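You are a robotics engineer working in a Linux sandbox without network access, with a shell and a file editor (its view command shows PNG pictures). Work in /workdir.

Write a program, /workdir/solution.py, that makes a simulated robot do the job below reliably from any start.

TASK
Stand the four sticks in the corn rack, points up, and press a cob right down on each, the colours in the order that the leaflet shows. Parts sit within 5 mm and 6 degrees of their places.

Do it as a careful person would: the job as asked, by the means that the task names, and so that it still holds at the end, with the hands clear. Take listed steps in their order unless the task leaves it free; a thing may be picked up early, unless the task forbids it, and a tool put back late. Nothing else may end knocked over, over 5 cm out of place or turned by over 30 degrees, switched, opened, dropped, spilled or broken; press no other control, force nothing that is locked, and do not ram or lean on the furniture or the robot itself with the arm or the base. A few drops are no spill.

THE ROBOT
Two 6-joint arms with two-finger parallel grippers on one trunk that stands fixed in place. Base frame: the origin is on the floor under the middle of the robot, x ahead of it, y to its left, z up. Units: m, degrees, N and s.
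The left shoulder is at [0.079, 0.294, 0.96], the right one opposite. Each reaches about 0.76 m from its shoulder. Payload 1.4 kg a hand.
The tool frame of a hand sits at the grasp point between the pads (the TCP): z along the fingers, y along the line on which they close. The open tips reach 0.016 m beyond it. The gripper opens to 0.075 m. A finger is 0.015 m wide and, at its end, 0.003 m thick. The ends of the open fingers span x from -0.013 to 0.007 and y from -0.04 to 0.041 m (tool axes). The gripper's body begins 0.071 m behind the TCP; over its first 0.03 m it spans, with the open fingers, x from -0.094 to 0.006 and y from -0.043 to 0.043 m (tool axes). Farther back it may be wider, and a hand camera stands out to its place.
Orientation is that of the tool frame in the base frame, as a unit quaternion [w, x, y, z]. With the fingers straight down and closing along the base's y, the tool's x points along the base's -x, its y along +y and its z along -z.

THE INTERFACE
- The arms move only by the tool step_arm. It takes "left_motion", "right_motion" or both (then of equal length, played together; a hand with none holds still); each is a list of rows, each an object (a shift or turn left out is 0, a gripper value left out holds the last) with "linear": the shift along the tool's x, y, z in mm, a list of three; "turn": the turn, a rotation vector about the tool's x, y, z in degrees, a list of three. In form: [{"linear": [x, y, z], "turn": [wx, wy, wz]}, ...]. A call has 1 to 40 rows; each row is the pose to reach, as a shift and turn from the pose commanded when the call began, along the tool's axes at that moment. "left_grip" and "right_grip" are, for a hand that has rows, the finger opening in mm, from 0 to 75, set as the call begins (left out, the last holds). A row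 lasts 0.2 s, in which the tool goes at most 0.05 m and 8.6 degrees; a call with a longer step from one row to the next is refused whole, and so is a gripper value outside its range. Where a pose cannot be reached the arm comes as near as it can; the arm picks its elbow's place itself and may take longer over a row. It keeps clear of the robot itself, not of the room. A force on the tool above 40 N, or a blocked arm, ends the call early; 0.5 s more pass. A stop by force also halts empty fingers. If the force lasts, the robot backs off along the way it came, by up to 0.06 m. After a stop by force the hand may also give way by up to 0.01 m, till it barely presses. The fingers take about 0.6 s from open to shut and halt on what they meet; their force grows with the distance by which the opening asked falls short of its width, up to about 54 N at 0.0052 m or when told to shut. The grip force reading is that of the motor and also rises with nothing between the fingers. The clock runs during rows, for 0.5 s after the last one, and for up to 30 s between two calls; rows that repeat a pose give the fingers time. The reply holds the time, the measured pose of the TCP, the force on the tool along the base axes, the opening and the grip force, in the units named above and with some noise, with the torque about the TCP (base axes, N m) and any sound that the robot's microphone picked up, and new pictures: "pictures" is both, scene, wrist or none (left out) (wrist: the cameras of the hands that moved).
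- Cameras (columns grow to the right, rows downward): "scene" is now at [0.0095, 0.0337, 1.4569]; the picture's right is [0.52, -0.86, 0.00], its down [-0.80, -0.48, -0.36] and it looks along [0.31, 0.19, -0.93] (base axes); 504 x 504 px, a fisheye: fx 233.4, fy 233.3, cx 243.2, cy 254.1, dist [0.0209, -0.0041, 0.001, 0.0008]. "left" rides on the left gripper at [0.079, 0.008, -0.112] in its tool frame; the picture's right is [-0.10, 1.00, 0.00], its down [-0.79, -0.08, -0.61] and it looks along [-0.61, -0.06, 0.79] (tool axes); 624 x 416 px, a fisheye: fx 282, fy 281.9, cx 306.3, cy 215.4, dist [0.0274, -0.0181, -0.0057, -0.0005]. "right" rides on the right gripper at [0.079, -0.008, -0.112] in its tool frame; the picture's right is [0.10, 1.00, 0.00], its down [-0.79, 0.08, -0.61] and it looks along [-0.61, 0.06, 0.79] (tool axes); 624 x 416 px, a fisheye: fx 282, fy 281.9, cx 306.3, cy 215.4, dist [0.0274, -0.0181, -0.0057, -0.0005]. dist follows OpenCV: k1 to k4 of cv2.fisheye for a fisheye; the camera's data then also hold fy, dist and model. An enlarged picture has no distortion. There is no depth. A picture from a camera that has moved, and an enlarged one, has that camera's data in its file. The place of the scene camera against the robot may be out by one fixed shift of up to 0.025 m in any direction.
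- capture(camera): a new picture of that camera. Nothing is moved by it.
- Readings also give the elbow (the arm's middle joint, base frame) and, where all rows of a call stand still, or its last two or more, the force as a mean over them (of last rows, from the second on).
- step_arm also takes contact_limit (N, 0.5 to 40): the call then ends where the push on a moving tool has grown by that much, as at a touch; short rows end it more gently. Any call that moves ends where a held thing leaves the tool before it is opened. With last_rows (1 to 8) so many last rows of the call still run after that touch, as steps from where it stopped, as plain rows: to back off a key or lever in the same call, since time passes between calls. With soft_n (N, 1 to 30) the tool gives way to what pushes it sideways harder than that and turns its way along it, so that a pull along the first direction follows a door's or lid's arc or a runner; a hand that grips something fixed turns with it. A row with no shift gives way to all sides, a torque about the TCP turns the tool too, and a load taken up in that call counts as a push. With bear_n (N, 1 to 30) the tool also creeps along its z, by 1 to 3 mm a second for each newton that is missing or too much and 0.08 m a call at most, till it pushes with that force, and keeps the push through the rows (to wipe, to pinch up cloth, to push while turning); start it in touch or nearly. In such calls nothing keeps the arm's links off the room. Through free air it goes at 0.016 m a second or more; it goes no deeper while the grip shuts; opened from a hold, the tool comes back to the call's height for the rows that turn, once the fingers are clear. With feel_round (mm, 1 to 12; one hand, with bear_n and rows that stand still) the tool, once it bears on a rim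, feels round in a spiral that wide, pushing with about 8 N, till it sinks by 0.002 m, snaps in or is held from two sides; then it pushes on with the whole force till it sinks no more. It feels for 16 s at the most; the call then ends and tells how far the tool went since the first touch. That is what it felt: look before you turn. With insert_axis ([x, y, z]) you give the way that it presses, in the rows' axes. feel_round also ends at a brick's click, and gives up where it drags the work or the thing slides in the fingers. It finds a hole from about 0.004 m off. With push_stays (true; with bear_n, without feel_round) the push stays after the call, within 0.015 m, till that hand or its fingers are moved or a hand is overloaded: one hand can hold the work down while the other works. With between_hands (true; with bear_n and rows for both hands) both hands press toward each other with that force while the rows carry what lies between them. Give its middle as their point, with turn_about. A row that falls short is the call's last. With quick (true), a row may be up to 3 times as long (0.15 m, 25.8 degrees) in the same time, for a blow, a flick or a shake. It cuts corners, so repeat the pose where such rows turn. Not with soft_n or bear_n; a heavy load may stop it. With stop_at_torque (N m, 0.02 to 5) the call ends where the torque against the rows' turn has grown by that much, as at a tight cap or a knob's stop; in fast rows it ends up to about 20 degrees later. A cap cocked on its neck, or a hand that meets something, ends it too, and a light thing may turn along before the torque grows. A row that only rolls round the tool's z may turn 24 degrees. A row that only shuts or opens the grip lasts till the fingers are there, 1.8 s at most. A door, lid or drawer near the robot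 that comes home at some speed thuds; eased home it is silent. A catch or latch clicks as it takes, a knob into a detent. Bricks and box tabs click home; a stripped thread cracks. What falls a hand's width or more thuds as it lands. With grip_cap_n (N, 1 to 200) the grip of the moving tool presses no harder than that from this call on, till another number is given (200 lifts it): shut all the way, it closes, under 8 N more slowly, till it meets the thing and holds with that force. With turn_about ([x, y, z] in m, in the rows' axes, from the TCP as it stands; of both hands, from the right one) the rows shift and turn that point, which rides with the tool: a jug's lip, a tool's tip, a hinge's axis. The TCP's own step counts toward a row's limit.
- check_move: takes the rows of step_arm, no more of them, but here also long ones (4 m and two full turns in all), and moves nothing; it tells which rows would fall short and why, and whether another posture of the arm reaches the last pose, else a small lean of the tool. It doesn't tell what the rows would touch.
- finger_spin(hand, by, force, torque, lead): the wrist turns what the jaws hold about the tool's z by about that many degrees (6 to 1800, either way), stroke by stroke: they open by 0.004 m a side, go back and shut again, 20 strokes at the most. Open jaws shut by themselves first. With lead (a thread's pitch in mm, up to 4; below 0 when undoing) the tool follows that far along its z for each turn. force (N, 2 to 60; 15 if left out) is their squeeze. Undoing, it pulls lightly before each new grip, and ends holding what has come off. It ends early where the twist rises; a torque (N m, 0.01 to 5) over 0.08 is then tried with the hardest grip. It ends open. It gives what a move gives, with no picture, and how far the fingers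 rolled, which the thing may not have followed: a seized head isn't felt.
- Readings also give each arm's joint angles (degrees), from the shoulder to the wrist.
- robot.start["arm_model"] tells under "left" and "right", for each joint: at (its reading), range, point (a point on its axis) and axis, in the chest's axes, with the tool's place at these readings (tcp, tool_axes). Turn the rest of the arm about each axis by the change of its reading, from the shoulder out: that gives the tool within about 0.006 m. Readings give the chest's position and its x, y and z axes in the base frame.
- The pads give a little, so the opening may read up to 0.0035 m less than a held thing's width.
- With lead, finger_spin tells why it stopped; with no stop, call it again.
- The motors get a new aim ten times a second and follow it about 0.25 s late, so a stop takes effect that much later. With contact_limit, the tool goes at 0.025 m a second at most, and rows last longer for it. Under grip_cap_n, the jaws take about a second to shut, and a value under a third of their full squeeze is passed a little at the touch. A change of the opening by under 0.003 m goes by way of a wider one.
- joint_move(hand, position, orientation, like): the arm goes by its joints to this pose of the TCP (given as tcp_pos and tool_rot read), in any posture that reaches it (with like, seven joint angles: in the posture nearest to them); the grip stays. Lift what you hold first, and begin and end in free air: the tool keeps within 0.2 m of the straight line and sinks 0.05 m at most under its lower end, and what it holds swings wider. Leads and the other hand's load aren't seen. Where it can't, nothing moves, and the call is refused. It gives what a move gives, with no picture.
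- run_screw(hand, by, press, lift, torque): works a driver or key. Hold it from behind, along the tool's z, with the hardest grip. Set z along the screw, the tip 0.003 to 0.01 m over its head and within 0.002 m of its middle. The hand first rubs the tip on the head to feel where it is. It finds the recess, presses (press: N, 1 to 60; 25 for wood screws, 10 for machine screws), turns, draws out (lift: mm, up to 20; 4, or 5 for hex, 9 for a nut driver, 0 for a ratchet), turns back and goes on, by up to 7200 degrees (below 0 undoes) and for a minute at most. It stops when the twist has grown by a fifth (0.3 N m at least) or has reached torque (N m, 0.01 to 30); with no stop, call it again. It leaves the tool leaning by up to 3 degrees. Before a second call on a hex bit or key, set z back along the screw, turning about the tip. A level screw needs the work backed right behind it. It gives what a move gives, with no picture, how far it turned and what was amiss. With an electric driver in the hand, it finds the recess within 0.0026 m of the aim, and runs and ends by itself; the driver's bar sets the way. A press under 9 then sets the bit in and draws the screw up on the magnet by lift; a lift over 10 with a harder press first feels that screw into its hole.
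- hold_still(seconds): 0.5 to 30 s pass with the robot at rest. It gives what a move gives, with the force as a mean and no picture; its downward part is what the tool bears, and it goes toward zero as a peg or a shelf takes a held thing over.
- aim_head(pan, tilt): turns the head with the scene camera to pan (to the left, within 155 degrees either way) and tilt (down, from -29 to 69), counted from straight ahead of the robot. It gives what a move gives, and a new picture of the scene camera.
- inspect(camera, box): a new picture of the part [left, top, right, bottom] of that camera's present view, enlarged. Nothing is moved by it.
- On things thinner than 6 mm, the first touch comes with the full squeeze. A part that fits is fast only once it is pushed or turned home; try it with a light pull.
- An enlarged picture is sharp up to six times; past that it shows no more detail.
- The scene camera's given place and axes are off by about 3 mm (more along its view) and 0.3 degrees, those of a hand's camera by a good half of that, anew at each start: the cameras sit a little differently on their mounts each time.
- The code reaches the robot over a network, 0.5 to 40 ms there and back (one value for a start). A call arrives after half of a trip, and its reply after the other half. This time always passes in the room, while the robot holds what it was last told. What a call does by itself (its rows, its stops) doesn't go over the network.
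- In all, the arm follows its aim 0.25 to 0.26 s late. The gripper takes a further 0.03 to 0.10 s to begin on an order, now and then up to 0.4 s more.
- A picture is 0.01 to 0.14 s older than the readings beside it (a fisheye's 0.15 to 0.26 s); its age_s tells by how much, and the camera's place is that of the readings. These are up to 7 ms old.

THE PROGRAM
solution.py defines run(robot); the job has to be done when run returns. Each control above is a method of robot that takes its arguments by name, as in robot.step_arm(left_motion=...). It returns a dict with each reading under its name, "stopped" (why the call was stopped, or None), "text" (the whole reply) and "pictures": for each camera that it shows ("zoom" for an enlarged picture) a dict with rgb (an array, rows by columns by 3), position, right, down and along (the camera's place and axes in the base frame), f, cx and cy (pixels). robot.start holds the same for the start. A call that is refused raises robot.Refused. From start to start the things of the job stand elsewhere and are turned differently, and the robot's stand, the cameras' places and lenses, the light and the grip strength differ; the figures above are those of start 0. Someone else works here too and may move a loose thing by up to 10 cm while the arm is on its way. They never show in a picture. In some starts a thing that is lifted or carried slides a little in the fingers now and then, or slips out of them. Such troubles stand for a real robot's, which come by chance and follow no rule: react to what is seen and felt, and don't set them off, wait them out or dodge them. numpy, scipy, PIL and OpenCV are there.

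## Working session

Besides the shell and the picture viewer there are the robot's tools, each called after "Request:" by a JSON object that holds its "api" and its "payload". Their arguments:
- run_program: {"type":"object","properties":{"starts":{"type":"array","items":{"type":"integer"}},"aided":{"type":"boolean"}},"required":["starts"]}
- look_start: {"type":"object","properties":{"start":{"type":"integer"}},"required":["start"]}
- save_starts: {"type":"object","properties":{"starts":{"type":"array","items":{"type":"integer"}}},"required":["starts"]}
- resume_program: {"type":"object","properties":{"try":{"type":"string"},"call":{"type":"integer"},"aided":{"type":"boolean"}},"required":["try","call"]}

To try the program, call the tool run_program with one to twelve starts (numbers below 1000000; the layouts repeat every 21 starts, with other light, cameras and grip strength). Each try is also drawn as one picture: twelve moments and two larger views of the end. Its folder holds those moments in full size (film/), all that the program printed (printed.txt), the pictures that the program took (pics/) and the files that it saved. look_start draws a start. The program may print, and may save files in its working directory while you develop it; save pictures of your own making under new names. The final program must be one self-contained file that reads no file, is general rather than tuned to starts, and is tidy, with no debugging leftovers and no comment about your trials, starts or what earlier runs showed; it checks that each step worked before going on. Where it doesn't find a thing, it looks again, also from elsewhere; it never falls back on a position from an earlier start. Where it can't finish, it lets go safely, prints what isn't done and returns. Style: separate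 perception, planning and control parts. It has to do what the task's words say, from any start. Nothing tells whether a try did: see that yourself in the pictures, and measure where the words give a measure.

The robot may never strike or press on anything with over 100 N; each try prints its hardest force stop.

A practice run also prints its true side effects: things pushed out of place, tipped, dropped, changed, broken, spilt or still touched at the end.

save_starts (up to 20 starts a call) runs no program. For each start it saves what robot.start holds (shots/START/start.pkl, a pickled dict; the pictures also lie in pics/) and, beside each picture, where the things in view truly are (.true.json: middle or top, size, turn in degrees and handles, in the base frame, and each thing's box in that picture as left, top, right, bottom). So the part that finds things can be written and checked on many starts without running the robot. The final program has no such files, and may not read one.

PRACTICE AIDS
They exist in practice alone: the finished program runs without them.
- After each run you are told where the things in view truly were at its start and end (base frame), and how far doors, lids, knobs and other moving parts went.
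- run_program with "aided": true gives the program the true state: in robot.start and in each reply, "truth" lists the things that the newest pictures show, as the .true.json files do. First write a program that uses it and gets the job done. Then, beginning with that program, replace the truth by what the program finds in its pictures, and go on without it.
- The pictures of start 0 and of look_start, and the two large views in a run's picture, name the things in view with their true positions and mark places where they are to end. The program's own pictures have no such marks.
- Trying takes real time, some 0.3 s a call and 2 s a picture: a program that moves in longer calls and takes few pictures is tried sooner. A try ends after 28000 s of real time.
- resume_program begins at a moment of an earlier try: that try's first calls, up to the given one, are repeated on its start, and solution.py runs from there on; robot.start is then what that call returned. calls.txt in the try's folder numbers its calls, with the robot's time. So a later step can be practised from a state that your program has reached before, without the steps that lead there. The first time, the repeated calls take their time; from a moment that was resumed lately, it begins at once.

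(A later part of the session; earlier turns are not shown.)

View /workdir/pics/m1.png

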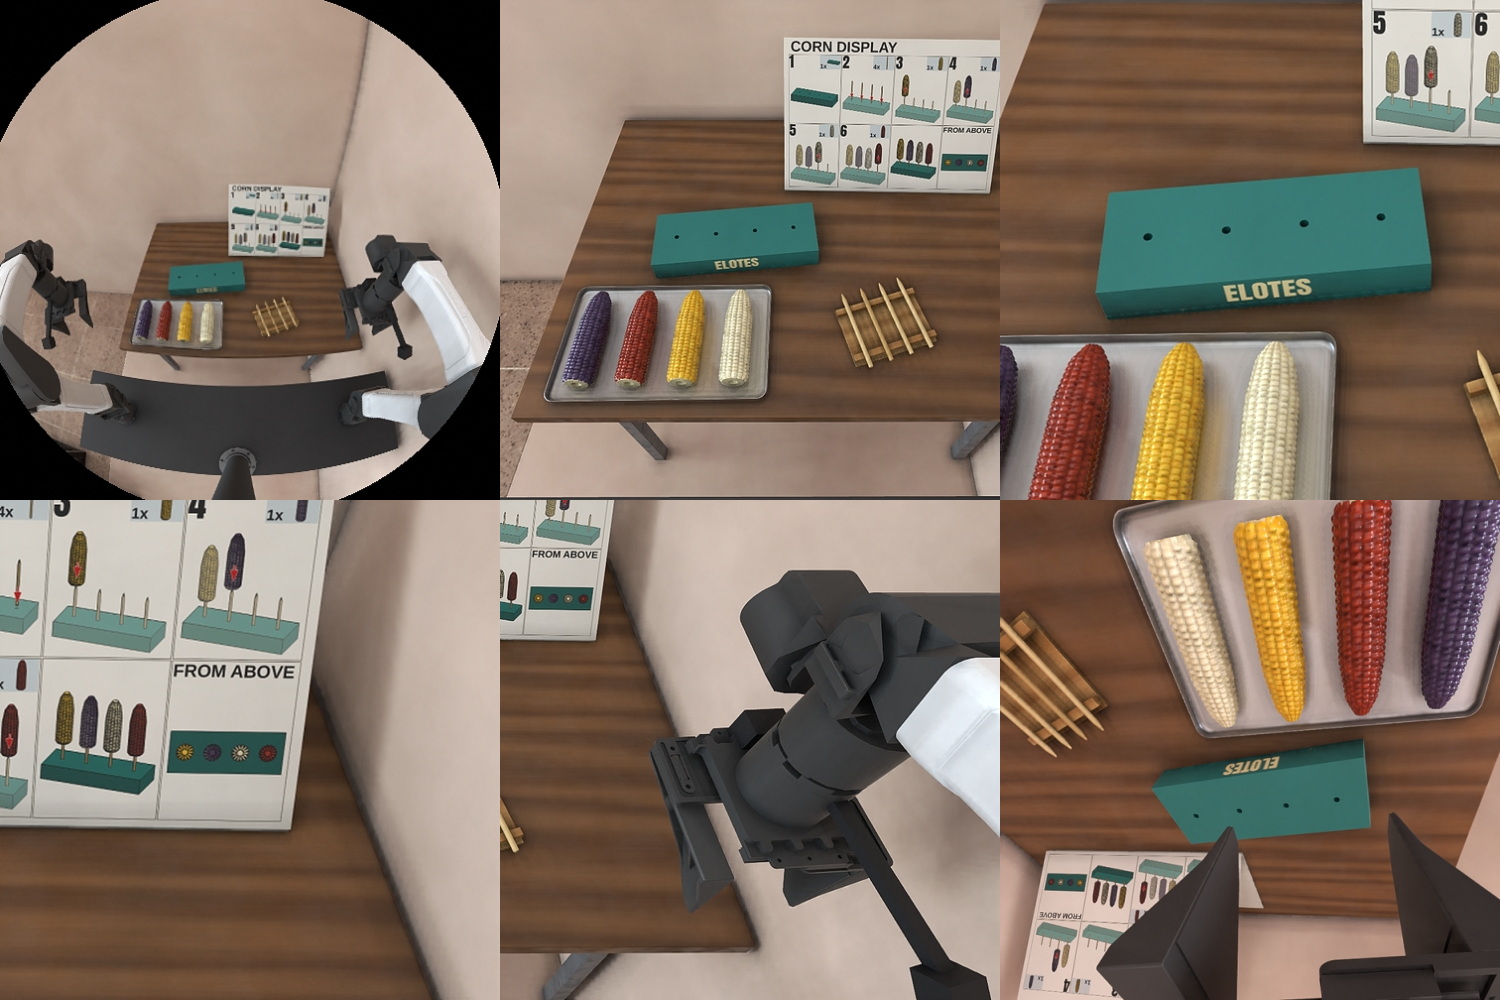

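```bash
cd /workdir/dev; grep -ho "sides ([^)]*)[^)]*)" ../runs/03[34]*/log.txt | head -30; grep -H "survey" ../runs/03[34]*/log.txt | cut -c1-170; cat lib.py; cat parts/10_geometry.py | sed -n 1,207p
```

```text
sides (np.float64(-0.4300000000000001), 0.6)
sides (np.float64(-0.4350000000000001), 0.6)
sides (np.float64(-0.4300000000000001), 0.6)
sides (np.float64(-0.4150000000000001), 0.6)
sides (np.float64(-0.4350000000000001), 0.6)
sides (np.float64(-0.4300000000000001), 0.6)
sides (np.float64(-0.4100000000000001), 0.6)
sides (np.float64(-0.5050000000000001), 0.6)
sides (np.float64(-0.4950000000000001), 0.6)
sides (np.float64(-0.5100000000000002), 0.6)
sides (np.float64(-0.4900000000000002), 0.6)
sides (np.float64(-0.46500000000000014), 0.6)
sides (np.float64(-0.4300000000000001), 0.6)
sides (np.float64(-0.4350000000000001), 0.6)
sides (np.float64(-0.4950000000000001), 0.6)
sides (np.float64(-0.47500000000000014), 0.6)
sides (np.float64(-0.4300000000000001), 0.6)
sides (np.float64(-0.4100000000000001), 0.6)
sides (np.float64(-0.4200000000000001), 0.6)
sides (np.float64(-0.5400000000000003), 0.6)
sides (np.float64(-0.6350000000000002), 0.6)
sides (np.float64(-0.5900000000000003), 0.6)
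sides (np.float64(-0.5300000000000002), 0.6)
../runs/033_start109/log.txt:93 89s   survey -> rack [697.1 163.9 737.4] yaw 269.5 order ['yellow', 'purple', 'white', 'red'] sides (np.float64(-0.4300000000000001), 0.6)
../runs/033_start110/log.txt:93 84s   survey -> rack [712.5 194.  739.9] yaw 166.1 order ['yellow', 'purple', 'white', 'red'] sides (np.float64(-0.4350000000000001), 0.6)
../runs/033_start113/log.txt:93 86s   survey -> rack [649.2 157.2 735.6] yaw -86.9 order ['yellow', 'purple', 'white', 'red'] sides (np.float64(-0.4300000000000001), 0.6)
../runs/033_start118/log.txt:93 90s   survey -> rack [695.7 131.  737.3] yaw -89.8 order ['yellow', 'purple', 'white', 'red'] sides (np.float64(-0.4150000000000001), 0.6)
../runs/033_start119/log.txt:89 84s   survey -> rack [601.1 151.7 740.7] yaw -92.2 order ['yellow', 'purple', 'white', 'red'] sides (np.float64(-0.4350000000000001), 0.6)
../runs/033_start120/log.txt:93 91s   survey -> rack [598.2 129.8 739.5] yaw 271.2 order ['yellow', 'purple', 'white', 'red'] sides (np.float64(-0.4300000000000001), 0.6)
../runs/033_start121/log.txt:93 87s   survey -> rack [632.6 129.1 738.6] yaw 269.0 order ['yellow', 'purple', 'white', 'red'] sides (np.float64(-0.4100000000000001), 0.6)
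../runs/033_start122/log.txt:93 90s   survey -> rack [696.5  36.9 736.7] yaw 270.4 order ['yellow', 'purple', 'white', 'red'] sides (np.float64(-0.5050000000000001), 0.6)
../runs/033_start123/log.txt:93 87s   survey -> rack [740.4  80.3 740.3] yaw -87.1 order ['yellow', 'purple', 'white', 'red'] sides (np.float64(-0.4950000000000001), 0.6)
../runs/033_start124/log.txt:93 95s   survey -> rack [699.7  45.8 738. ] yaw -88.8 order ['yellow', 'purple', 'white', 'red'] sides (np.float64(-0.5100000000000002), 0.6)
../runs/033_start125/log.txt:93 85s   survey -> rack [748.4  85.7 738.3] yaw 268.0 order ['yellow', 'purple', 'white', 'red'] sides (np.float64(-0.4900000000000002), 0.6)
../runs/033_start129/log.txt:93 86s   survey -> rack [746.4  76.2 737.7] yaw -90.3 order ['yellow', 'purple', 'white', 'red'] sides (np.float64(-0.46500000000000014), 0.6
../runs/034_start109/log.txt:93 91s   survey -> rack [697.  163.4 737.7] yaw 269.5 order ['yellow', 'purple', 'white', 'red'] sides (np.float64(-0.4300000000000001), 0.6)
../runs/034_start110/log.txt:93 88s   survey -> rack [713.1 194.2 738.2] yaw 166.0 order ['yellow', 'purple', 'white', 'red'] sides (np.float64(-0.4350000000000001), 0.6)
../runs/034_start123/log.txt:93 88s   survey -> rack [740.8  79.6 740.3] yaw -87.2 order ['yellow', 'purple', 'white', 'red'] sides (np.float64(-0.4950000000000001), 0.6)
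../runs/034_start126/log.txt:93 92s   survey -> rack [705.2  55.7 736.4] yaw -89.4 order ['yellow', 'purple', 'white', 'red'] sides (np.float64(-0.47500000000000014), 0.6
../runs/034_start127/log.txt:93 92s   survey -> rack [587.9 160.  739. ] yaw 269.6 order ['yellow', 'purple', 'white', 'red'] sides (np.float64(-0.4300000000000001), 0.6)
../runs/034_start128/log.txt:93 91s   survey -> rack [583.2 112.1 736.2] yaw -87.0 order ['yellow', 'purple', 'white', 'red'] sides (np.float64(-0.4100000000000001), 0.6)
../runs/034_start131/log.txt:93 87s   survey -> rack [711.6 192.8 739.2] yaw 166.0 order ['yellow', 'purple', 'white', 'red'] sides (np.float64(-0.4200000000000001), 0.6)
../runs/034_start132/log.txt:93 93s   survey -> rack [696.6  16.2 741.3] yaw 268.7 order ['yellow', 'purple', 'white', 'red'] sides (np.float64(-0.5400000000000003), 0.6)
../runs/034_start135/log.txt:93 90s   survey -> rack [738.3 -76.3 737.9] yaw -88.7 order ['yellow', 'purple', 'white', 'red'] sides (np.float64(-0.6350000000000002), 0.6)
../runs/034_start136/log.txt:93 98s   survey -> rack [701.  -26.2 737.7] yaw -88.0 order ['yellow', 'purple', 'white', 'red'] sides (np.float64(-0.5900000000000003), 0.6)
../runs/034_start138/log.txt:93 93s   survey -> rack [683.8  41.8 743.4] yaw 270.9 order ['yellow', 'purple', 'white', 'red'] sides (np.float64(-0.5300000000000002), 0.6)
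import glob,pickle,time,json,sys,os
from PIL import Image
for f in sorted(glob.glob('/workdir/dev/parts/*.py')): exec(compile(open(f).read(),f,'exec'))
np.set_printoptions(precision=2,suppress=True,linewidth=200)
def loadpic(f):
    j=json.load(open(f.replace('.png','.json'))); j['rgb']=np.array(Image.open(f).convert('RGB')); return j
"""Stand four sticks in the corn rack and press a cob down on each, in the leaflet's order.

The arms' readings are too rough for the job, so the program first calibrates both arms and
all cameras on the rack. Every part is picked up lying, passed between the hands where that
gives a better hold, and guided into place under the eyes of both hand cameras.

Parts: geometry and kinematics, perception, planning, control. Lengths are in metres and
angles in radians; poses are 4 x 4 matrices in the base frame.
"""
import copy
import itertools
import re
from collections import Counter, defaultdict
from dataclasses import dataclass, replace

import cv2
import numpy as np
from scipy import ndimage
from scipy.optimize import least_squares
from scipy.spatial.transform import Rotation

# ======================================================================================
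# Geometry and kinematics
# ======================================================================================

DEG = np.pi / 180
X, Y, Z = np.eye(3)
HANDS = ("left", "right")
SIGN = {"left": 1.0, "right": -1.0}
OTHER = {"left": "right", "right": "left"}


class Trouble(Exception):
    """A step did not work."""


def unit(v):
    return v / np.maximum(np.linalg.norm(v, axis=-1, keepdims=True), 1e-12)


def angle_between(a, b):
    return np.arccos(np.clip(np.sum(unit(a) * unit(b), -1), -1, 1))


def heading(angle):
    return np.stack([np.cos(angle), np.sin(angle), np.zeros_like(angle)], -1)


def turn(axis, angle):
    """Rotation about coordinate axis 0, 1 or 2, for one angle or an array of them."""
    angle = np.asarray(angle, float)
    i, j = (axis + 1) % 3, (axis + 2) % 3
    rot = np.zeros(angle.shape + (3, 3))
    rot[..., axis, axis] = 1
    rot[..., i, i] = rot[..., j, j] = np.cos(angle)
    rot[..., j, i] = np.sin(angle)
    rot[..., i, j] = -rot[..., j, i]
    return rot


def pose_of(position, rot=np.eye(3)):
    position = np.asarray(position, float)
    pose = np.zeros(np.broadcast_shapes(position.shape[:-1], rot.shape[:-2]) + (4, 4))
    pose[..., :3, :3], pose[..., :3, 3], pose[..., 3, 3] = rot, position, 1
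    return pose


def inverse(pose):
    rot = np.swapaxes(pose[..., :3, :3], -1, -2)
    return pose_of(-(rot @ pose[..., :3, 3:])[..., 0], rot)


def apply(pose, points):
    """Points carried by one pose, or by each of an array of poses."""
    points = np.asarray(points, float)
    if points.ndim == 1:
        return pose[..., :3, :3] @ points + pose[..., :3, 3]
    return points @ np.swapaxes(pose[..., :3, :3], -1, -2) + pose[..., None, :3, 3]


def shifted(pose, shift):
    return pose_of(pose[..., :3, 3] + shift, pose[..., :3, :3])


def nudge(six):
    """The pose that six numbers stand for: a shift and a rotation vector."""
    return pose_of(six[..., :3], Rotation.from_rotvec(six[..., 3:]).as_matrix())


def difference(a, b):
    """The six numbers that lead from pose a to pose b, in a's axes."""
    step = inverse(a) @ b
    return np.concatenate([step[..., :3, 3], Rotation.from_matrix(step[..., :3, :3]).as_rotvec()], -1)


def apart(a, b):
    """How far apart the origins of two poses are."""
    return np.linalg.norm(a[..., :3, 3] - b[..., :3, 3], axis=-1)


def between(a, b, fractions):
    return a @ nudge(np.outer(fractions, difference(a, b)))


def spaced(a, b, stride, angle):
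    """Poses on the straight way from a to b, in even steps of less than this shift and turn."""
    step = difference(a, b)
    count = int(max(np.linalg.norm(step[:3]) / stride, np.linalg.norm(step[3:]) / angle)) + 1
    return between(a, b, np.arange(1, count + 1) / count)


def swing(a, b):
    """The smallest rotation that takes direction a to direction b."""
    return Rotation.from_rotvec(unit(np.cross(a, b)) * angle_between(a, b)).as_matrix()


def combinations(*choices):
    return [grid.ravel() for grid in np.meshgrid(*choices, indexing="ij")]


def slopes(function, at, step=1e-5):
    """Numerical derivative of a vector function, one column for each argument."""
    base = function(at)
    return np.stack([(function(at + step * e) - base) / step for e in np.eye(len(at))], -1)


# Joints are counted as: azimuth, shoulder, elbow, wrist pitch, wrist yaw, roll.
# At zero the upper arm is upright, and the forearm and the tool point ahead.
ARM_ROOT = {hand: np.array([0.06, 0.3 * SIGN[hand], 0.96]) for hand in HANDS}
SHOULDER_OFFSET, UPPER_ARM, WRIST_LINK = 0.02, 0.264, 0.074
FOREARM = np.array([0.245, 0.0, 0.06])
WRIST_TO_TCP = np.array([0.044, 0.0, 0.1663])
TOOL_AT_ZERO = np.array([[0.0, 0.0, 1.0], [0.0, 1.0, 0.0], [-1.0, 0.0, 0.0]])
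ELBOW_STRAIGHT = -np.arctan2(FOREARM[0], FOREARM[2])
JOINT_LOW = np.array([-100 * DEG, -60 * DEG, ELBOW_STRAIGHT, -88 * DEG, -88 * DEG, -118 * DEG])
JOINT_HIGH = np.array([100, 118, 85, 88, 88, 118]) * DEG


def tool_axes(azimuth, pitch, roll=0.0):
    """Tool orientation: pointing to the azimuth, down by the pitch, camera underneath at no roll."""
    return turn(2, azimuth) @ turn(1, pitch) @ turn(0, roll) @ TOOL_AT_ZERO


def joints_from_reading(hand, degrees):
    a, s = np.array(degrees, float) * DEG, SIGN[hand]
    return np.array([-s * a[0], a[1], a[3] - np.pi / 2, a[4], s * (a[5] - np.pi / 2), -s * a[6]])


def link_frames(hand, q):
    """Frames at the shoulder, the elbow, the wrist's pitch joint, its yaw joint, and the tool."""
    base = turn(2, q[..., 0])
    upper = base @ turn(1, q[..., 1])
    fore = upper @ turn(1, q[..., 2])
    wrist = fore @ turn(1, q[..., 3])
    palm = wrist @ turn(2, q[..., 4])
    tool = palm @ turn(0, q[..., 5]) @ TOOL_AT_ZERO
    shoulder_at = ARM_ROOT[hand] + base[..., 0] * SHOULDER_OFFSET
    elbow_at = shoulder_at + upper[..., 2] * UPPER_ARM
    wrist_at = elbow_at + fore @ FOREARM
    palm_at = wrist_at + wrist[..., 0] * WRIST_LINK
    return (pose_of(shoulder_at, upper), pose_of(elbow_at, fore), pose_of(wrist_at, wrist),
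            pose_of(palm_at, palm), pose_of(palm_at + tool @ WRIST_TO_TCP, tool))


def forward(hand, q):
    return link_frames(hand, q)[-1]


def solve_joints(hand, pose):
    """Joint angles for a tool pose; beyond its reach the elbow comes out straight."""
    rot = pose[..., :3, :3]
    palm = pose[..., :3, 3] - rot @ WRIST_TO_TCP - ARM_ROOT[hand]
    azimuth = np.arctan2(palm[..., 1], palm[..., 0])
    m = turn(2, -azimuth) @ rot @ TOOL_AT_ZERO.T
    pitch = np.arctan2(-m[..., 2, 0], m[..., 0, 0])
    out = np.hypot(palm[..., 0], palm[..., 1]) - SHOULDER_OFFSET - WRIST_LINK * np.cos(pitch)
    up = palm[..., 2] + WRIST_LINK * np.sin(pitch)
    a, b = UPPER_ARM, np.linalg.norm(FOREARM)
    bend = np.arccos(np.clip((out ** 2 + up ** 2 - a * a - b * b) / (2 * a * b), -1, 1))
    shoulder = np.arctan2(out, up) - np.arctan2(b * np.sin(bend), a + b * np.cos(bend))
    elbow = bend + ELBOW_STRAIGHT
    wrist = (pitch - shoulder - elbow + np.pi) % (2 * np.pi) - np.pi
    return np.stack([azimuth, shoulder, elbow, wrist, np.arcsin(np.clip(m[..., 1, 0], -1, 1)),
                     np.arctan2(-m[..., 1, 2], m[..., 1, 1])], -1)


def joint_room(q):
    """How far the joints are from their limits; a nearly straight elbow counts as at its limit."""
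    room = np.minimum(q - JOINT_LOW, JOINT_HIGH - q)
    room[..., 2] = np.minimum(room[..., 2], q[..., 2] - ELBOW_STRAIGHT - 9 * DEG)
    return room.min(-1)


def gravity_torques(hand, q):
    """Rough torque of the arm's own weight on each joint, in N m."""
    shoulder, elbow, wrist, palm, tool = link_frames(hand, q)
    at = [f[..., :3, 3] for f in (shoulder, elbow, wrist, palm)]
    masses = ((1.5, (at[0] + at[1]) / 2), (1.0, (at[1] + at[2]) / 2), (0.5, at[3]),
              (1.0, at[3] + 0.066 * tool[..., :3, 2]))
    axes = (shoulder[..., :3, 1],) * 3 + (palm[..., :3, 2],)
    torques = np.zeros(q.shape)
    for j in range(4):
        moment = sum(mass * np.cross(centre - at[j], -9.81 * Z) for mass, centre in masses[j:])
        torques[..., j + 1] = np.sum(axes[j] * moment, -1)
    return torques
```

```bash
cd /workdir/dev; cat parts/20_things.py parts/30_view.py
```

```text
# ======================================================================================
# The things of the job
# ======================================================================================

TABLE_HEIGHT_GUESS = 0.74
CLUTTER_HEIGHT = 0.017      # the tray's rim and the stick rest stay below this

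# The rack's frame lies on the table under its middle; x runs along the holes, from left
# to right for someone who faces the label.
RACK_HALF = np.array([0.145, 0.055])
RACK_HEIGHT = 0.045
RACK_CORNERS = np.array([[sx * RACK_HALF[0], sy * RACK_HALF[1], z] for z in (RACK_HEIGHT, 0.0)
                         for sx, sy in ((-1, -1), (1, -1), (1, 1), (-1, 1))])
HOLE_RADIUS = 0.004
RACK_HOLES = np.array([[x, 0.0, RACK_HEIGHT] for x in (-0.105, -0.035, 0.035, 0.105)])
HOLE_NUMBERS = range(len(RACK_HOLES))

# The leaflet's frame lies in the middle of its lower edge; x runs to the right and y up the sheet.
LEAFLET_SIZE = np.array([0.424, 0.3])
LEAFLET_SLOPE = 60 * DEG
LEAFLET_CORNERS = np.array([[-0.5, 0, 0], [0.5, 0, 0], [0.5, 1, 0], [-0.5, 1, 0]]) * np.r_[LEAFLET_SIZE, 0]


@dataclass(frozen=True)
class Shape:
    """A body of revolution: its radius at some distances from its foot."""
    name: str
    heights: tuple
    radii: tuple
    roughness: float        # how far its outline strays from that
    weight: float           # in N
    seat: float             # height of its foot over the rack's top when it is right down

    @property
    def length(self):
        return self.heights[-1]

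    @property
    def radius(self):
        return max(self.radii)

    def radius_at(self, heights):
        return np.interp(heights, self.heights, self.radii)


STICK = Shape("stick", (0, 0.001, 0.118, 0.13), (0.0025, 0.0035, 0.0035, 0.0007), 0.0002, 0.0, -0.038)
COB = Shape("cob", (0, 0.006, 0.1, 0.13, 0.15), (0.017, 0.0215, 0.021, 0.016, 0.006), 0.001, 2.1, 0.052)

# Tints (log of red over green, and of blue over green), and how much they vary.
TINTS = {"wood": (0.26, -0.42, 0.1, 0.12), "white": (0.15, -0.3, 0.08, 0.09), "yellow": (0.35, -1.1, 0.13, 0.3),
         "red": (0.9, -0.35, 0.25, 0.18), "purple": (0.28, 0.2, 0.14, 0.13),
         "paper": (0.15, -0.2, 0.1, 0.1), "table": (0.41, -0.4, 0.08, 0.09)}
COB_COLOURS = ("white", "yellow", "red", "purple")


@dataclass(eq=False)
class Part:
    """A stick or a cob. Its frame lies in the middle of its foot, with z toward its point."""
    shape: Shape
    pose: np.ndarray
    colour: str = "wood"
    merit: float = 1.0      # how clearly it was seen

    def at(self, height):
        return self.pose[:3, 3] + np.multiply.outer(height, self.axis)

    @property
    def axis(self):
        return self.pose[:3, 2]

    @property
    def middle(self):
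        return self.at(self.shape.length / 2)

    @property
    def lies(self):
        return abs(self.axis[2]) < 0.9

    @property
    def ends(self):
        return self.at(np.array([0, self.shape.length]))

    def __str__(self):
        return name_of(self.colour)


def name_of(colour):
    return "stick" if colour == "wood" else f"{colour} cob"


def shape_of(colour):
    return STICK if colour == "wood" else COB


def part_pose(foot, axis):
    """A part's frame; its x points down if the part lies, and ahead if it stands."""
    axis = unit(np.asarray(axis, float))
    across = unit(np.cross(axis, X if abs(axis[2]) > 0.9 else -Z))
    return pose_of(foot, np.stack([np.cross(across, axis), across, axis], -1))


# ======================================================================================
# Perception: pictures, the rack, calibration
# ======================================================================================

def camera_pose(picture):
    axes = np.array([picture["right"], picture["down"], picture["along"]], float).T
    return pose_of(picture["position"], Rotation.from_matrix(axes).as_matrix())


def fisheye_pixels(lens, local):
    """Where points, given in a fisheye camera's frame, lie in its picture."""
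    off_axis = np.hypot(local[:, 0], local[:, 1])
    theta = np.arctan2(off_axis, local[:, 2])
    bent = theta * (1 + sum(k * theta ** (2 * i + 2) for i, k in enumerate(lens["dist"])))
    scale = (bent / np.maximum(off_axis, 1e-9))[:, None] * [lens["f"], lens["fy"]]
    return local[:, :2] * scale + [lens["cx"], lens["cy"]]


@dataclass(eq=False)
class Eye:
    """A camera with its pose as read, and the joint readings of the arm that carries it."""
    camera: str
    joints: np.ndarray
    read_pose: np.ndarray


class View(Eye):
    """An enlarged picture, which has no distortion, with the best known pose of its camera."""

    def __init__(self, camera, picture, joints):
        super().__init__(camera, joints, camera_pose(picture))
        self.raw = np.asarray(picture["rgb"], np.float32)
        self.rgb = cv2.GaussianBlur(self.raw, (0, 0), 0.8)
        self.focal, self.centre = picture["f"], np.array([picture["cx"], picture["cy"]])
        self.pose = self.read_pose
        self.doubt = np.eye(6)      # covariance of the pose, in the camera's axes

    @property
    def eye(self):
        return self.pose[:3, 3]

    def project(self, points, pose=None):
        pose = self.pose if pose is None else pose
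        local = (points - pose[:3, 3]) @ pose[:3, :3]
        return self.centre + self.focal * local[..., :2] / np.maximum(local[..., 2:], 1e-3)

    def rays(self, pixels):
        flat = (np.asarray(pixels, float) - self.centre) / self.focal
        return unit(np.concatenate([flat, np.ones(flat.shape[:-1] + (1,))], -1) @ self.pose[:3, :3].T)

    def on_level(self, pixels, height):
        rays = self.rays(pixels)
        return self.eye + rays * (height - self.eye[2]) / np.minimum(rays[..., 2:], -1e-3)

    def mask(self, points, pose=None):
        """The part of the picture that the hull of some points covers."""
        hull = cv2.convexHull(np.round(self.project(points, pose)).astype(np.int32))
        return cv2.fillConvexPoly(np.zeros(self.raw.shape[:2], np.uint8), hull, 1)

    def sample(self, pixels, image=None):
        """The image at these pixels; NaN outside the picture."""
        image = self.rgb if image is None else image
        where = [pixels[..., 1], pixels[..., 0]]
        if image.ndim == 2:
            return ndimage.map_coordinates(image, where, order=1, cval=np.nan)
        return np.stack([self.sample(pixels, image[..., k]) for k in range(3)], -1)


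def greenness(rgb):
    return (rgb[..., 1] - rgb[..., 0]) / (rgb.sum(-1) + 30)


def peaks(scores, places):
    """Place and height of each row's highest score, refined by a parabola; NaN at a row's end."""
    scores = np.nan_to_num(scores, nan=-1e9)
    best = scores.argmax(1)
    k = np.clip(best, 1, scores.shape[1] - 2)
    a, b, c = (scores[np.arange(len(k)), k + d] for d in (-1, 0, 1))
    place = places[k] + (places[1] - places[0]) * 0.5 * (a - c) / np.minimum(a - 2 * b + c, -1e-9)
    return np.where((best == k) & (np.minimum(a, c) > -1e8), place, np.nan), b


@dataclass
class Marks:
    """Points of a model with where a picture shows them, each known along one direction."""
    points: np.ndarray
    pixels: np.ndarray
    normals: np.ndarray
    weights: np.ndarray

    def misses(self, view, camera):
        return np.sum((view.project(self.points, camera) - self.pixels) * self.normals, -1)

    @staticmethod
    def single(point, pixel, error):
        """One point that is known along both of the picture's axes."""
        return Marks(np.tile(point, (2, 1)), np.tile(pixel, (2, 1)), np.eye(2), np.full(2, 1 / error))

    @staticmethod
    def join(marks):
        return Marks(*(np.concatenate(column) for column in zip(*(vars(m).values() for m in marks))))


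@dataclass
class RackSight:
    """The pose of a camera in the rack's frame, as one picture gives it."""
    view: View
    camera: np.ndarray
    information: np.ndarray
    marks: Marks


def rack_edges(eye):
    """Corner pairs of the rack's visible edges, and whether each lies on its outline."""
    faces = [eye[1] < -RACK_HALF[1], eye[0] > RACK_HALF[0], eye[1] > RACK_HALF[1], eye[0] < -RACK_HALF[0]]
    for i in range(4):
        j = (i + 1) % 4
        yield i, j, not faces[i]
        if faces[i]:
            yield i + 4, j + 4, True
        if faces[i] != faces[j]:
            yield j, j + 4, True


def mark_rack_edges(view, camera, reach):
    """Look for the rack's edges within so many pixels of where this camera pose puts them."""
    middle = view.project(RACK_CORNERS.mean(0), camera)
    steps = np.arange(-reach - 1, reach + 1.01, 0.5)
    marks, sought = [], 0
    for i, j, outer in rack_edges(camera[:3, 3]):
        ends = RACK_CORNERS[[i, j]]
        points = np.linspace(*ends, int(np.linalg.norm(ends[1] - ends[0]) / 0.004))[1:-1]
        pixels = view.project(points, camera)
        normal = unit((pixels[-1] - pixels[0])[::-1] * [1, -1])
        normal = normal * np.sign(normal @ (pixels[0] - middle))
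        colours = view.sample(pixels[:, None] + steps[:, None] * normal)
        green = greenness(colours)
        if reach > 4:
            offsets, strength = peaks(green[:, :-4] - green[:, 4:], steps[2:-2])
            good = outer & (strength > 0.06) & (np.nan_to_num(green).max(1) > 0.09)
        else:
            contrast = colours[:, :2].mean(1) - colours[:, -2:].mean(1)
            level = np.sum(colours * contrast[:, None], -1)
            offsets, _ = peaks(level[:, :-2] - level[:, 2:], steps[1:-1])
            beyond = green[:, 0] - green[:, -1] > 0.04 if outer else green[:, -1] > 0.08
            good = (green[:, 0] > 0.08) & beyond & (np.linalg.norm(contrast, axis=1) > 6)
        good &= np.isfinite(offsets)
        count = good.sum()
        sought += np.isfinite(green[:, len(steps) // 2]).sum()
        if count >= 3:
            error = 0.25 if j < 4 else 0.5      # pixels; the foot lies in shadow
            marks.append(Marks(points[good], pixels[good] + offsets[good, None] * normal,
                               np.tile(normal, (count, 1)), np.full(count, 1 / error / np.sqrt(count / 3))))
    return marks, sought


def mark_rack_holes(view, camera, holes):
    """The middles of those of the given holes that the picture shows empty."""
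    marks = []
    ring = heading(np.linspace(0, 2 * np.pi, 24, endpoint=False))
    for hole in RACK_HOLES[list(holes)]:
        around = view.sample(view.project(hole + 0.008 * ring, camera))
        if not np.all(greenness(around) > 0.06):
            continue
        mask = view.mask(hole + 0.008 * ring, camera)
        pixels = np.argwhere(mask)[:, ::-1]
        dark = np.clip((0.85 - view.raw[mask > 0, 1] / np.median(around[:, 1])) / 0.35, 0, 1)
        if dark.sum() > max(3, 0.08 * len(dark)):
            marks.append(Marks.single(hole, dark @ pixels / dark.sum(), 0.25))
    return marks


def find_hole(view, hole):
    """Marks for the dark mouth of an empty hole that should lie at a point, or None."""
    rim = view.project(hole + HOLE_RADIUS * heading(np.linspace(0, 2 * np.pi, 24))).astype(np.float32)
    if not np.isfinite(view.sample(rim)).all():
        return None
    ground = cv2.morphologyEx(view.rgb, cv2.MORPH_CLOSE, np.ones((int(np.ptp(rim, axis=0).max()) + 4,) * 2))
    dark = (view.rgb[..., 0] < 0.6 * ground[..., 0]) & (greenness(ground) > 0.015)
    _, _, stats, middles = cv2.connectedComponentsWithStats(dark.astype(np.uint8))
    moves = slopes(lambda six: view.project(hole, view.pose @ nudge(six)), np.zeros(6))
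    misses = middles - view.project(hole)
    strangeness = np.sum(misses @ np.linalg.inv(moves @ view.doubt @ moves.T) * misses, 1)
    strangeness += (np.log(stats[:, cv2.CC_STAT_AREA] / max(cv2.contourArea(rim), 1)) / 0.12) ** 2
    strangeness += (np.log(stats[:, cv2.CC_STAT_WIDTH] / (np.ptp(rim[:, 0]) + 1)) / 0.1) ** 2
    if strangeness.min() > 25:
        return None
    return Marks.single(hole, middles[strangeness.argmin()], 0.3 + 0.01 * np.ptp(rim[:, 0]))


def aim_at_rack(view, camera, reach):
    """Turn a camera pose so that the rack's outline covers as much green as it can."""
    shrink = 4
    green = cv2.resize(np.clip(greenness(view.rgb) / 0.06 - 1, -1, 1), None, fx=1 / shrink, fy=1 / shrink,
                       interpolation=cv2.INTER_AREA)
    pad = int(reach / shrink) + 1
    shape = np.zeros(green.shape, np.float32)
    corners = view.project(RACK_CORNERS, camera)
    cv2.fillConvexPoly(shape, cv2.convexHull(np.round(corners / shrink).astype(np.int32)), 1)
    shape -= 0.5 * (cv2.dilate(shape, np.ones((7, 7))) - shape)
    score = cv2.matchTemplate(np.pad(green, pad), shape, cv2.TM_CCORR)
    shift = (np.array(cv2.minMaxLoc(score)[3]) - pad) * shrink
    before, after = (np.append((p - view.centre) / view.focal, 1) for p in (corners.mean(0), corners.mean(0) + shift))
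    return camera @ pose_of(np.zeros(3), swing(after, before))


def sight_rack(view, rack, doubt, holes=HOLE_NUMBERS):
    """Fit the rack in a view, given its rough pose and the doubt of the camera's pose against it."""
    start = inverse(rack) @ view.pose
    whiten = np.linalg.inv(np.linalg.cholesky(doubt))
    moves = slopes(lambda six: view.project(RACK_CORNERS.mean(0), start @ nudge(six)), np.zeros(6))
    reach = 3.5 * np.sqrt(np.trace(moves @ doubt @ moves.T)) + 4
    camera = aim_at_rack(view, start, reach) if reach > 25 else start
    for span in [r for r in (24, 14, 8) if r < 1.5 * reach] + [5, 3, 3]:
        marks, sought = mark_rack_edges(view, camera, span)
        found = mark_rack_holes(view, camera, holes) if span <= 5 else []
        if len(marks) < 2:
            return None
        marks = Marks.join(marks + found)
        scale = max(span / 4, 0.7)

        def residuals(six):
            misses = marks.misses(view, start @ nudge(six))
            robust = np.sign(misses) * scale * np.sqrt(np.log1p((misses / scale) ** 2))
            return np.concatenate([robust * marks.weights * 0.7 / scale, whiten @ six])

        camera = start @ nudge(least_squares(residuals, difference(start, camera), x_scale=0.01, max_nfev=12).x)
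    close = np.abs(marks.misses(view, camera)) < 1.0
    if close.sum() < max(30, 0.4 * sought) or close.mean() < 0.75:
        return None
    marks = Marks(*(column[close] for column in vars(marks).values()))
    change = slopes(lambda six: marks.misses(view, camera @ nudge(six)) * marks.weights, np.zeros(6))
    return RackSight(view, camera, change.T @ change, marks)


def spot_rack(view, table):
    """Rough pose of the rack from the largest green patch of a view, or None."""
    mask = cv2.morphologyEx((greenness(view.rgb) > 0.09).astype(np.uint8), cv2.MORPH_OPEN, np.ones((5, 5)))
    count, labels, stats, _ = cv2.connectedComponentsWithStats(mask)
    if count < 2:
        return None
    pixels = np.argwhere(labels == 1 + stats[1:, cv2.CC_STAT_AREA].argmax())[:, ::-1]
    flat = view.on_level(pixels, table + 0.6 * RACK_HEIGHT)[:, :2]
    middle, size, tilt = cv2.minAreaRect(flat.astype(np.float32))
    if not 1.2 * RACK_HALF[0] < max(size) < 3 * RACK_HALF[0]:
        return None
    yaw = (tilt + (0 if size[0] > size[1] else 90)) * DEG
    return pose_of([*middle, table], turn(2, yaw))


def rack_strays(view, rack, leaflet):
    """Whether a view shows the rack's green well outside where it should be."""
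    allowed = view.mask(apply(rack, RACK_CORNERS + 0.008 * np.sign(RACK_CORNERS - RACK_CORNERS.mean(0))))
    green = cv2.erode((greenness(view.rgb) > 0.09).astype(np.uint8), np.ones((3, 3)))
    return (green > allowed + view.mask(apply(leaflet, LEAFLET_CORNERS))).sum() > 0.01 * allowed.sum()


def label_side(sights):
    """Positive if the label is on the rack's -y face, negative if it is on the other one."""
    vote = 0.0
    along, up = np.meshgrid(np.linspace(-0.035, 0.035, 30), np.linspace(0.014, 0.032, 8))
    for sight, side in itertools.product(sights, (-1, 1)):
        points = np.stack([along, np.full_like(up, side * RACK_HALF[1]), up], -1).reshape(-1, 3)
        facing = side * unit(sight.camera[:3, 3] - points.mean(0))[1]
        if facing < 0.2:
            continue
        green = greenness(sight.view.sample(sight.view.project(points, sight.camera))).reshape(up.shape)
        if np.isfinite(green).all() and (green > 0.05).mean() > 0.15:
            strokes = np.abs(np.diff((green > 0.05).astype(float), axis=1)).sum(1).mean()
            vote -= side * facing * np.clip(strokes / 3 - 1, -1, 1)
    return vote


class Calibration:
    """What the readings don't tell: each joint's offset and give, and each camera's true seat."""

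    PLAY = np.array([0.15, 0.05, 0.05, 0.08, 0.1, 0.1]) * DEG       # differs from move to move
    ARM_MEAN = np.r_[np.zeros(6), np.array([0, 0.04, 0.07, 0.27, 0.3, 0]) * DEG, np.zeros(6)]
    ARM_SPREAD = np.r_[np.full(6, 2.2 * DEG), np.array([0.001, 0.04, 0.04, 0.12, 0.25, 0.001]) * DEG,
                       np.full(3, 0.0015), np.full(3, 0.2 * DEG)]
    SCENE_SPREAD = np.r_[np.full(3, 0.015), np.full(3, 0.3 * DEG)]
    RACK_SPREAD = np.array([0.1, 0.1, 0.005, 0.3])
    SLOTS = {"left": slice(0, 18), "right": slice(18, 36), "scene": slice(36, 42), "rack": slice(42, 46)}

    def __init__(self):
        self.mean = np.r_[self.ARM_MEAN, self.ARM_MEAN, np.zeros(6), 0, 0, TABLE_HEIGHT_GUESS, 0]
        self.spread = np.r_[self.ARM_SPREAD, self.ARM_SPREAD, self.SCENE_SPREAD, self.RACK_SPREAD]
        self.values = self.mean.copy()
        self.covariance = np.diag(self.spread ** 2)
        self.prior, self.sights, self.cost = self.covariance, [], 0.0

    def joint_errors(self, hand, q, values=None):
        own = (self.values if values is None else values)[self.SLOTS[hand]]
        return own[:6] + own[6:12] * gravity_torques(hand, q)

    def camera(self, view, values=None, play=0.0):
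        """True pose of a view's camera."""
        own = (self.values if values is None else values)[self.SLOTS[view.camera]]
        if view.camera == "scene":
            return shifted(view.read_pose, own[:3]) @ nudge(np.r_[np.zeros(3), own[3:]])
        hand, q = view.camera, view.joints
        read, true = forward(hand, np.array([q, q + self.joint_errors(hand, q, values) + play]))
        return true @ inverse(read) @ view.read_pose @ nudge(own[12:])

    def rack(self, values=None):
        x, y, z, yaw = (self.values if values is None else values)[self.SLOTS["rack"]]
        return pose_of([x, y, z], turn(2, yaw))

    def play_doubt(self, view):
        """Covariance of a camera's pose that is left after any calibration."""
        floor = np.diag(np.r_[np.full(3, 0.0002), np.full(3, 0.02 * DEG)] ** 2)
        if view.camera == "scene":
            return floor
        pose = self.camera(view)
        moves = slopes(lambda play: difference(pose, self.camera(view, play=play)), np.zeros(6)) * self.PLAY
        return moves @ moves.T + floor

    def against_rack(self, view, values):
        return inverse(self.rack(values)) @ self.camera(view, values)

    def doubt_against_rack(self, view):
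        pose = self.against_rack(view, self.values)
        moves = slopes(lambda values: difference(pose, self.against_rack(view, values)), self.values)
        return moves @ self.covariance @ moves.T + self.play_doubt(view)

    def settle(self):
        """Keep what the sights have taught, and drop the sights themselves."""
        self.mean, self.prior, self.sights, self.cost = self.values.copy(), self.covariance.copy(), [], 0.0

    def restart_rack(self, rack):
        """Take the rack to stand near this pose, keeping all that is known of the robot."""
        slot = self.SLOTS["rack"]
        self.values[slot] = [*rack[:3, 3], np.arctan2(rack[1, 0], rack[0, 0])]
        free = [slot.start, slot.start + 1, slot.start + 3]
        self.covariance[free, :] = self.covariance[:, free] = 0
        self.covariance[free, free] = np.array([0.02, 0.02, 5 * DEG]) ** 2
        self.settle()

    def turn_rack_round(self):
        """Count the holes from the other end."""
        self.values[self.SLOTS["rack"].stop - 1] += np.pi
        self.settle()

    def learn(self, sight):
        """Add a sight of the rack and solve again; a sight that contradicts the others is turned down."""
        doubt = np.linalg.inv(sight.information + 1e-3 * np.eye(6)) + self.play_doubt(sight.view)
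        sights = self.sights + [(sight, np.linalg.inv(np.linalg.cholesky(doubt)))]
        whiten = np.linalg.inv(np.linalg.cholesky(self.prior))

        def residuals(values):
            misses = [w @ difference(s.camera, self.against_rack(s.view, values)) for s, w in sights]
            return np.concatenate(misses + [whiten @ (values - self.mean)])

        values = self.values
        for _ in range(3 if len(sights) < 4 or sight.view.camera != sights[-2][0].view.camera else 1):
            change = slopes(residuals, values)
            covariance = np.linalg.inv(change.T @ change)
            values = values - covariance @ change.T @ residuals(values)
        cost = np.sum(residuals(values) ** 2)
        if cost > self.cost + 60:
            return False
        self.sights, self.values, self.covariance, self.cost = sights, values, covariance, cost
        return True
```

```bash
cd /workdir/dev; cat parts/40_parts.py
```

```text
# ======================================================================================
# Perception: sticks and cobs
# ======================================================================================

TONE_STEP = np.array([0.08, 0.08, 0.3])     # a clear difference in the two tints and in brightness
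VIVID = ("red", "purple")       # nothing else has these tints, so they hardly ever lie on both sides of an outline
PALE = ("wood", "white")        # these look much like the cut face at their foot
NO_SPIN = np.array([1, 1, 1, 1, 1, 0])      # a part looks the same however it is spun


def tones(rgb, blur):
    """Two tints and the brightness, all as logarithms."""
    logs = cv2.GaussianBlur(np.log(rgb + 10), (0, 0), blur)
    return np.stack([logs[..., 0] - logs[..., 1], logs[..., 2] - logs[..., 1], logs.mean(-1)], -1)


def likeness(tone, colour):
    tint = np.array(TINTS[colour])
    return np.exp(-0.5 * np.sum(((tone[..., :2] - tint[:2]) / tint[2:]) ** 2, -1))


def edge_merit(inside, outside, colour):
    """From 0 to 1: how much these tones look like the edge of a thing of that colour."""
    contrast = np.sum(((inside - outside) / TONE_STEP) ** 2, -1)
    alike = likeness(outside, colour)
    within = 0.9 * np.sqrt(alike) if colour in VIVID else 0.5 * alike
    return likeness(inside, colour) ** 0.4 * contrast / (contrast + 2) * (1 - within)


def edges_merit(image, pixels, outward, colour):
    """The same for pixels of a picture of tones, with the step from each to just outside."""
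    limit = np.array(image.shape[1::-1]) - 1
    sides = [np.clip(np.rint(pixels + side * outward), 0, limit).astype(int) for side in (-1, 1)]
    return edge_merit(*(image[side[..., 1], side[..., 0]] for side in sides), colour)


def seek(merit, doubt):
    """Random search for the move of highest merit, among moves with about the given covariance."""
    root, size = np.linalg.cholesky(doubt), len(doubt)
    random = np.random.default_rng(3)
    tries = np.r_[np.zeros((1, size)), random.normal(0, 1.5, (1500, size))]
    for spread in (0.7, 0.45, 0.3, 0.2, 0.12, 0.07, 0.04, 0.0):
        merits = merit(tries @ root.T) - 0.004 * np.sum(tries ** 2, 1)
        best = tries[np.argsort(-merits)[:20]]
        jitter = random.normal(0, spread, (400, size)) * random.uniform(0.3, 1, (400, 1))
        tries = np.r_[best, np.repeat(best, 20, 0) + jitter]
    return root @ best[0], merits.max()


def outline(view, part, camera, count=240):
    """Points of a part's outline, as seen by a camera posed in its frame, and their outward normals."""
    shape, ring = part.shape, heading(np.linspace(0, 2 * np.pi, 48, endpoint=False))
    rings = np.concatenate([radius * ring + height * Z for height, radius in zip(shape.heights, shape.radii)])
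    pixels = view.project(rings, camera)
    hull = cv2.convexHull(pixels.astype(np.float32), returnPoints=False)[:, 0]
    hull = np.append(hull, hull[0])
    run = np.r_[0, np.cumsum(np.linalg.norm(np.diff(rings[hull], axis=0), axis=1))]
    places = np.linspace(0, run[-1], count, endpoint=False)
    points = np.stack([np.interp(places, run, column) for column in rings[hull].T], -1)
    sides = np.diff(pixels[hull], axis=0)[np.searchsorted(run, places, "right") - 1]
    normals = unit(sides[:, ::-1] * [1, -1])
    if part.colour not in PALE and camera[2, 3] < 0:    # the cut face is in view, and the colour ends at its near rim
        rim, toward = points[:, 2] < 1e-6, unit(camera[:3, 3] * [1, 1, 0])
        down = unit(np.diff(view.project(np.outer([0.01, 0], Z), camera), axis=0)[0])
        points[rim] -= 2 * np.outer(points[rim] @ toward, toward)
        normals[rim] = 2 * np.outer(normals[rim] @ down, down) - normals[rim]
    return points, normals


def pose_doubt(shift, swivel, pivot):
    """Covariance of a part's pose that may shift, and swivel about a point on its axis."""
    lever = np.eye(6)
    lever[0, 4], lever[1, 3] = -pivot, pivot
    spread = np.r_[np.broadcast_to(shift, 3), np.broadcast_to(swivel, 2), 1e-3]
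    return lever @ np.diag(spread ** 2) @ lever.T


def standing_doubt(shape):
    """Covariance of the pose of a part in the rack, which leans as far as its stick has play."""
    return pose_doubt([0.0007, 0.0007, 0.002], 2 * DEG, STICK.seat / 2 - shape.seat)


def held_doubt(seat, looseness):
    """Covariance of the pose of a part that may have slid along its axis and swung between the pads."""
    spread = np.array([0.004, 0.002, 0.004, 1.2 * DEG, 4 * DEG, 1.2 * DEG]) * looseness ** 0.4
    spread[4] *= looseness ** 0.6
    moves = slopes(lambda six: difference(seat, nudge(six) @ seat), np.zeros(6)) * spread
    return moves @ moves.T + np.diag(np.r_[Z, 0, 0, 0] * 0.004 * (looseness - 1)) ** 2


def pinched(seat):
    """A part's pose in the tool's frame, put right in the middle between the pads."""
    flat = np.array([1, 0, 1])
    return pose_of(seat[:3, 3] * flat, swing(seat[:3, 2], seat[:3, 2] * flat) @ seat[:3, :3])


@dataclass(eq=False)
class Guess:
    """A part to look for, the doubt of its pose, and the hand that carries it, if one does."""
    part: Part
    doubt: np.ndarray
    carrier: str = None


class Silhouette:
    """One part in one view. `visible` tells which of some points in the part's frame are not hidden."""

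    END_WEIGHT = {STICK: 2.0, COB: 0.6}

    def __init__(self, view, part, visible):
        self.view, self.part, self.visible = view, part, visible
        self.scale = view.focal / np.linalg.norm(part.middle - view.eye)        # pixels for a metre
        self.inset = min(0.45 * part.shape.radius, 0.0035) * self.scale
        self.marks, self.exposure, self.support, self.merit = None, 0, 0.0, 0.0

    def at_ends(self, points):
        return (points[:, 2] < 0.0012) | (points[:, 2] > self.part.shape.length - 0.009)

    def trace(self, camera, count):
        points, normals = outline(self.view, self.part, camera, count)
        pixels = self.view.project(points, camera)
        inside = np.all((pixels > 3) & (pixels < np.array(self.view.raw.shape[1::-1]) - 4), 1)
        keep = inside & self.visible(points)
        return points[keep], pixels[keep], normals[keep]

    def search(self, camera, doubt):
        """The camera's pose in the part's frame that lays the outline best on edges of the part's colour."""
        points, _, normals = self.trace(camera, 240)
        if len(points) < 25:
            return camera
        keep = self.at_ends(points) | (np.arange(len(points)) % 3 == 0)
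        points, normals = points[keep], normals[keep]
        weights = np.where(self.at_ends(points), self.END_WEIGHT[self.part.shape], 1.0)
        image = tones(self.view.raw, max(0.45 * self.inset, 0.8))

        def merit(moves):
            pixels = self.view.project(apply(nudge(moves * NO_SPIN), points), camera)
            return edges_merit(image, pixels, self.inset * normals, self.part.colour) @ weights / weights.sum()

        move, self.merit = seek(merit, doubt)
        return inverse(nudge(move * NO_SPIN)) @ camera

    def mark(self, camera, reach):
        """Find the edges within so many insets of the outline."""
        points, pixels, normals = self.trace(camera, 240)
        self.marks, self.exposure, self.support = None, 0, 0.0
        if len(points) < 25:
            return
        self.exposure = len(points)
        blur = max(0.8, self.part.shape.roughness * self.scale)
        reach = max(reach * self.inset, 2.0) + blur
        steps = np.linspace(-reach, reach, 25)
        tone = self.view.sample(pixels[:, None] + steps[:, None] * normals[:, None], tones(self.view.raw, blur))
        inside, outside = tone[:, :4].mean(1), tone[:, -4:].mean(1)
        level = np.sum(tone * ((inside - outside) / TONE_STEP ** 2)[:, None], -1)
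        offsets, _ = peaks(level[:, :-2] - level[:, 2:], steps[1:-1])
        merit = np.nan_to_num(edge_merit(inside, outside, self.part.colour))
        good = np.isfinite(offsets) & (merit > 0.12)
        self.support = good.mean()
        if good.sum() >= 15:
            self.error = 0.4 + self.part.shape.roughness * self.scale
            weights = np.sqrt(merit[good]) / self.error / 2
            self.marks = Marks(points[good], pixels[good] + offsets[good, None] * normals[good], normals[good], weights)

    def residuals(self, camera, swelling):
        """Robust misses of the marks; the whole outline may look swollen or shrunk by a little."""
        misses = (self.marks.misses(self.view, camera) + swelling * 0.6 * self.error) / (1.5 * self.error)
        return np.sign(misses) * np.sqrt(np.log1p(misses ** 2)) * 1.5 * self.error * self.marks.weights

    def agreement(self, camera):
        """The share of the outline that should be seen and is."""
        if self.marks is None:
            return 0.0
        return self.support * np.mean(np.abs(self.marks.misses(self.view, camera)) < 2.5 * self.error)


class Fit:
    """Poses of some parts and of the cameras that see them, fitted together to the parts' outlines.

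    `hidden(view, part, points)` tells which points in the room something else hides from a view.
    `anchors` has, for some of the views, marks of points whose place in the room is known.
    """

    LEAST_SUPPORT = 0.4

    def __init__(self, views, guesses, hidden, anchors=None):
        self.views, self.guesses, self.anchors = views, guesses, anchors or {}
        self.roots = {item: np.linalg.cholesky(item.doubt) for item in guesses + views}
        self.slots = {item: slice(6 * k, 6 * k + 6) for k, item in enumerate(self.roots)}
        self.pairs = list(itertools.product(views, guesses))
        self.state = np.zeros(6 * len(self.roots) + len(self.pairs))       # in standard deviations
        self.covariance = np.eye(len(self.state))
        self.silhouettes = {}
        if self.anchors:
            self.solve()
        for view, guess in self.pairs:
            self.take_in(view, guess, hidden)
        for reach in (0.9, 0.7):
            for pair, silhouette in self.found():
                silhouette.mark(self.camera(*pair), reach)
            self.solve()

    def take_in(self, view, guess, hidden):
        """Seek one part in one view, as far round as the fit so far leaves in doubt."""
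        part, start = guess.part, self.camera(view, guess)
        silhouette = Silhouette(view, part, lambda points: ~hidden(view, part, apply(part.pose, points)))
        doubt = self.doubt_of(lambda state: difference(inverse(start), inverse(self.camera(view, guess, state))))
        doubt += np.diag(np.r_[np.full(3, 0.0005), np.full(3, 0.003)] ** 2)
        silhouette.mark(silhouette.search(start, doubt), 1.0)
        self.silhouettes[view, guess] = silhouette
        if silhouette.marks is not None and silhouette.support > self.LEAST_SUPPORT:
            self.solve(wide=True)
        else:
            silhouette.marks = None

    def found(self):
        return [(pair, silhouette) for pair, silhouette in self.silhouettes.items() if silhouette.marks is not None]

    def moved(self, item, state):
        return nudge(self.roots[item] @ (self.state if state is None else state)[self.slots[item]])

    def view_pose(self, view, state=None):
        return view.pose @ self.moved(view, state)

    def part_pose(self, guess, state=None):
        pose = guess.part.pose @ self.moved(guess, state)
        for view in self.views:
            if view.camera == guess.carrier:
                return self.view_pose(view, state) @ inverse(view.pose) @ pose
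        return pose

    def camera(self, view, guess, state=None):
        return inverse(self.part_pose(guess, state)) @ self.view_pose(view, state)

    def frame(self, camera):
        """Takes a fitted pose to where it lies for the arm that carries a camera, going by that arm's readings."""
        view = next(view for view in self.views if view.camera == camera)
        return view.pose @ inverse(self.view_pose(view))

    def pose(self, camera=None):
        """The fitted pose of the last of the parts, in the room or as one camera's arm has it."""
        pose = self.part_pose(self.guesses[-1])
        return self.frame(camera) @ pose if camera else pose

    def doubt_of(self, function):
        """Covariance of some function of the fitted state."""
        moves = slopes(function, self.state)
        return moves @ self.covariance @ moves.T

    def solve(self, wide=False):
        swellings = 6 * len(self.roots)

        def residuals(state, loose=False):
            rows = [state] + [marks.misses(view, self.view_pose(view, state)) * marks.weights
                              for view, marks in self.anchors.items()]
            for pair, silhouette in self.found():
                camera = self.camera(*pair, state)
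                rows.append(silhouette.marks.misses(silhouette.view, camera) * silhouette.marks.weights if loose
                            else silhouette.residuals(camera, state[swellings + self.pairs.index(pair)]))
            return np.concatenate(rows)

        if wide:
            self.state = least_squares(residuals, self.state, args=(True,), max_nfev=4).x
        result = least_squares(residuals, self.state, max_nfev=8)
        self.state, self.covariance = result.x, np.linalg.inv(result.jac.T @ result.jac)

    def merit(self):
        return sum(silhouette.merit for _, silhouette in self.found())

    def agreement(self, camera=None):
        """How much of the last part's outline is found, of what all cameras, or one of them, should see."""
        seen = [(silhouette.agreement(self.camera(view, guess)), silhouette.exposure)
                for (view, guess), silhouette in self.silhouettes.items()
                if guess is self.guesses[-1] and camera in (None, view.camera)]
        return sum(share * exposure for share, exposure in seen) / max(sum(exposure for _, exposure in seen), 1)
```

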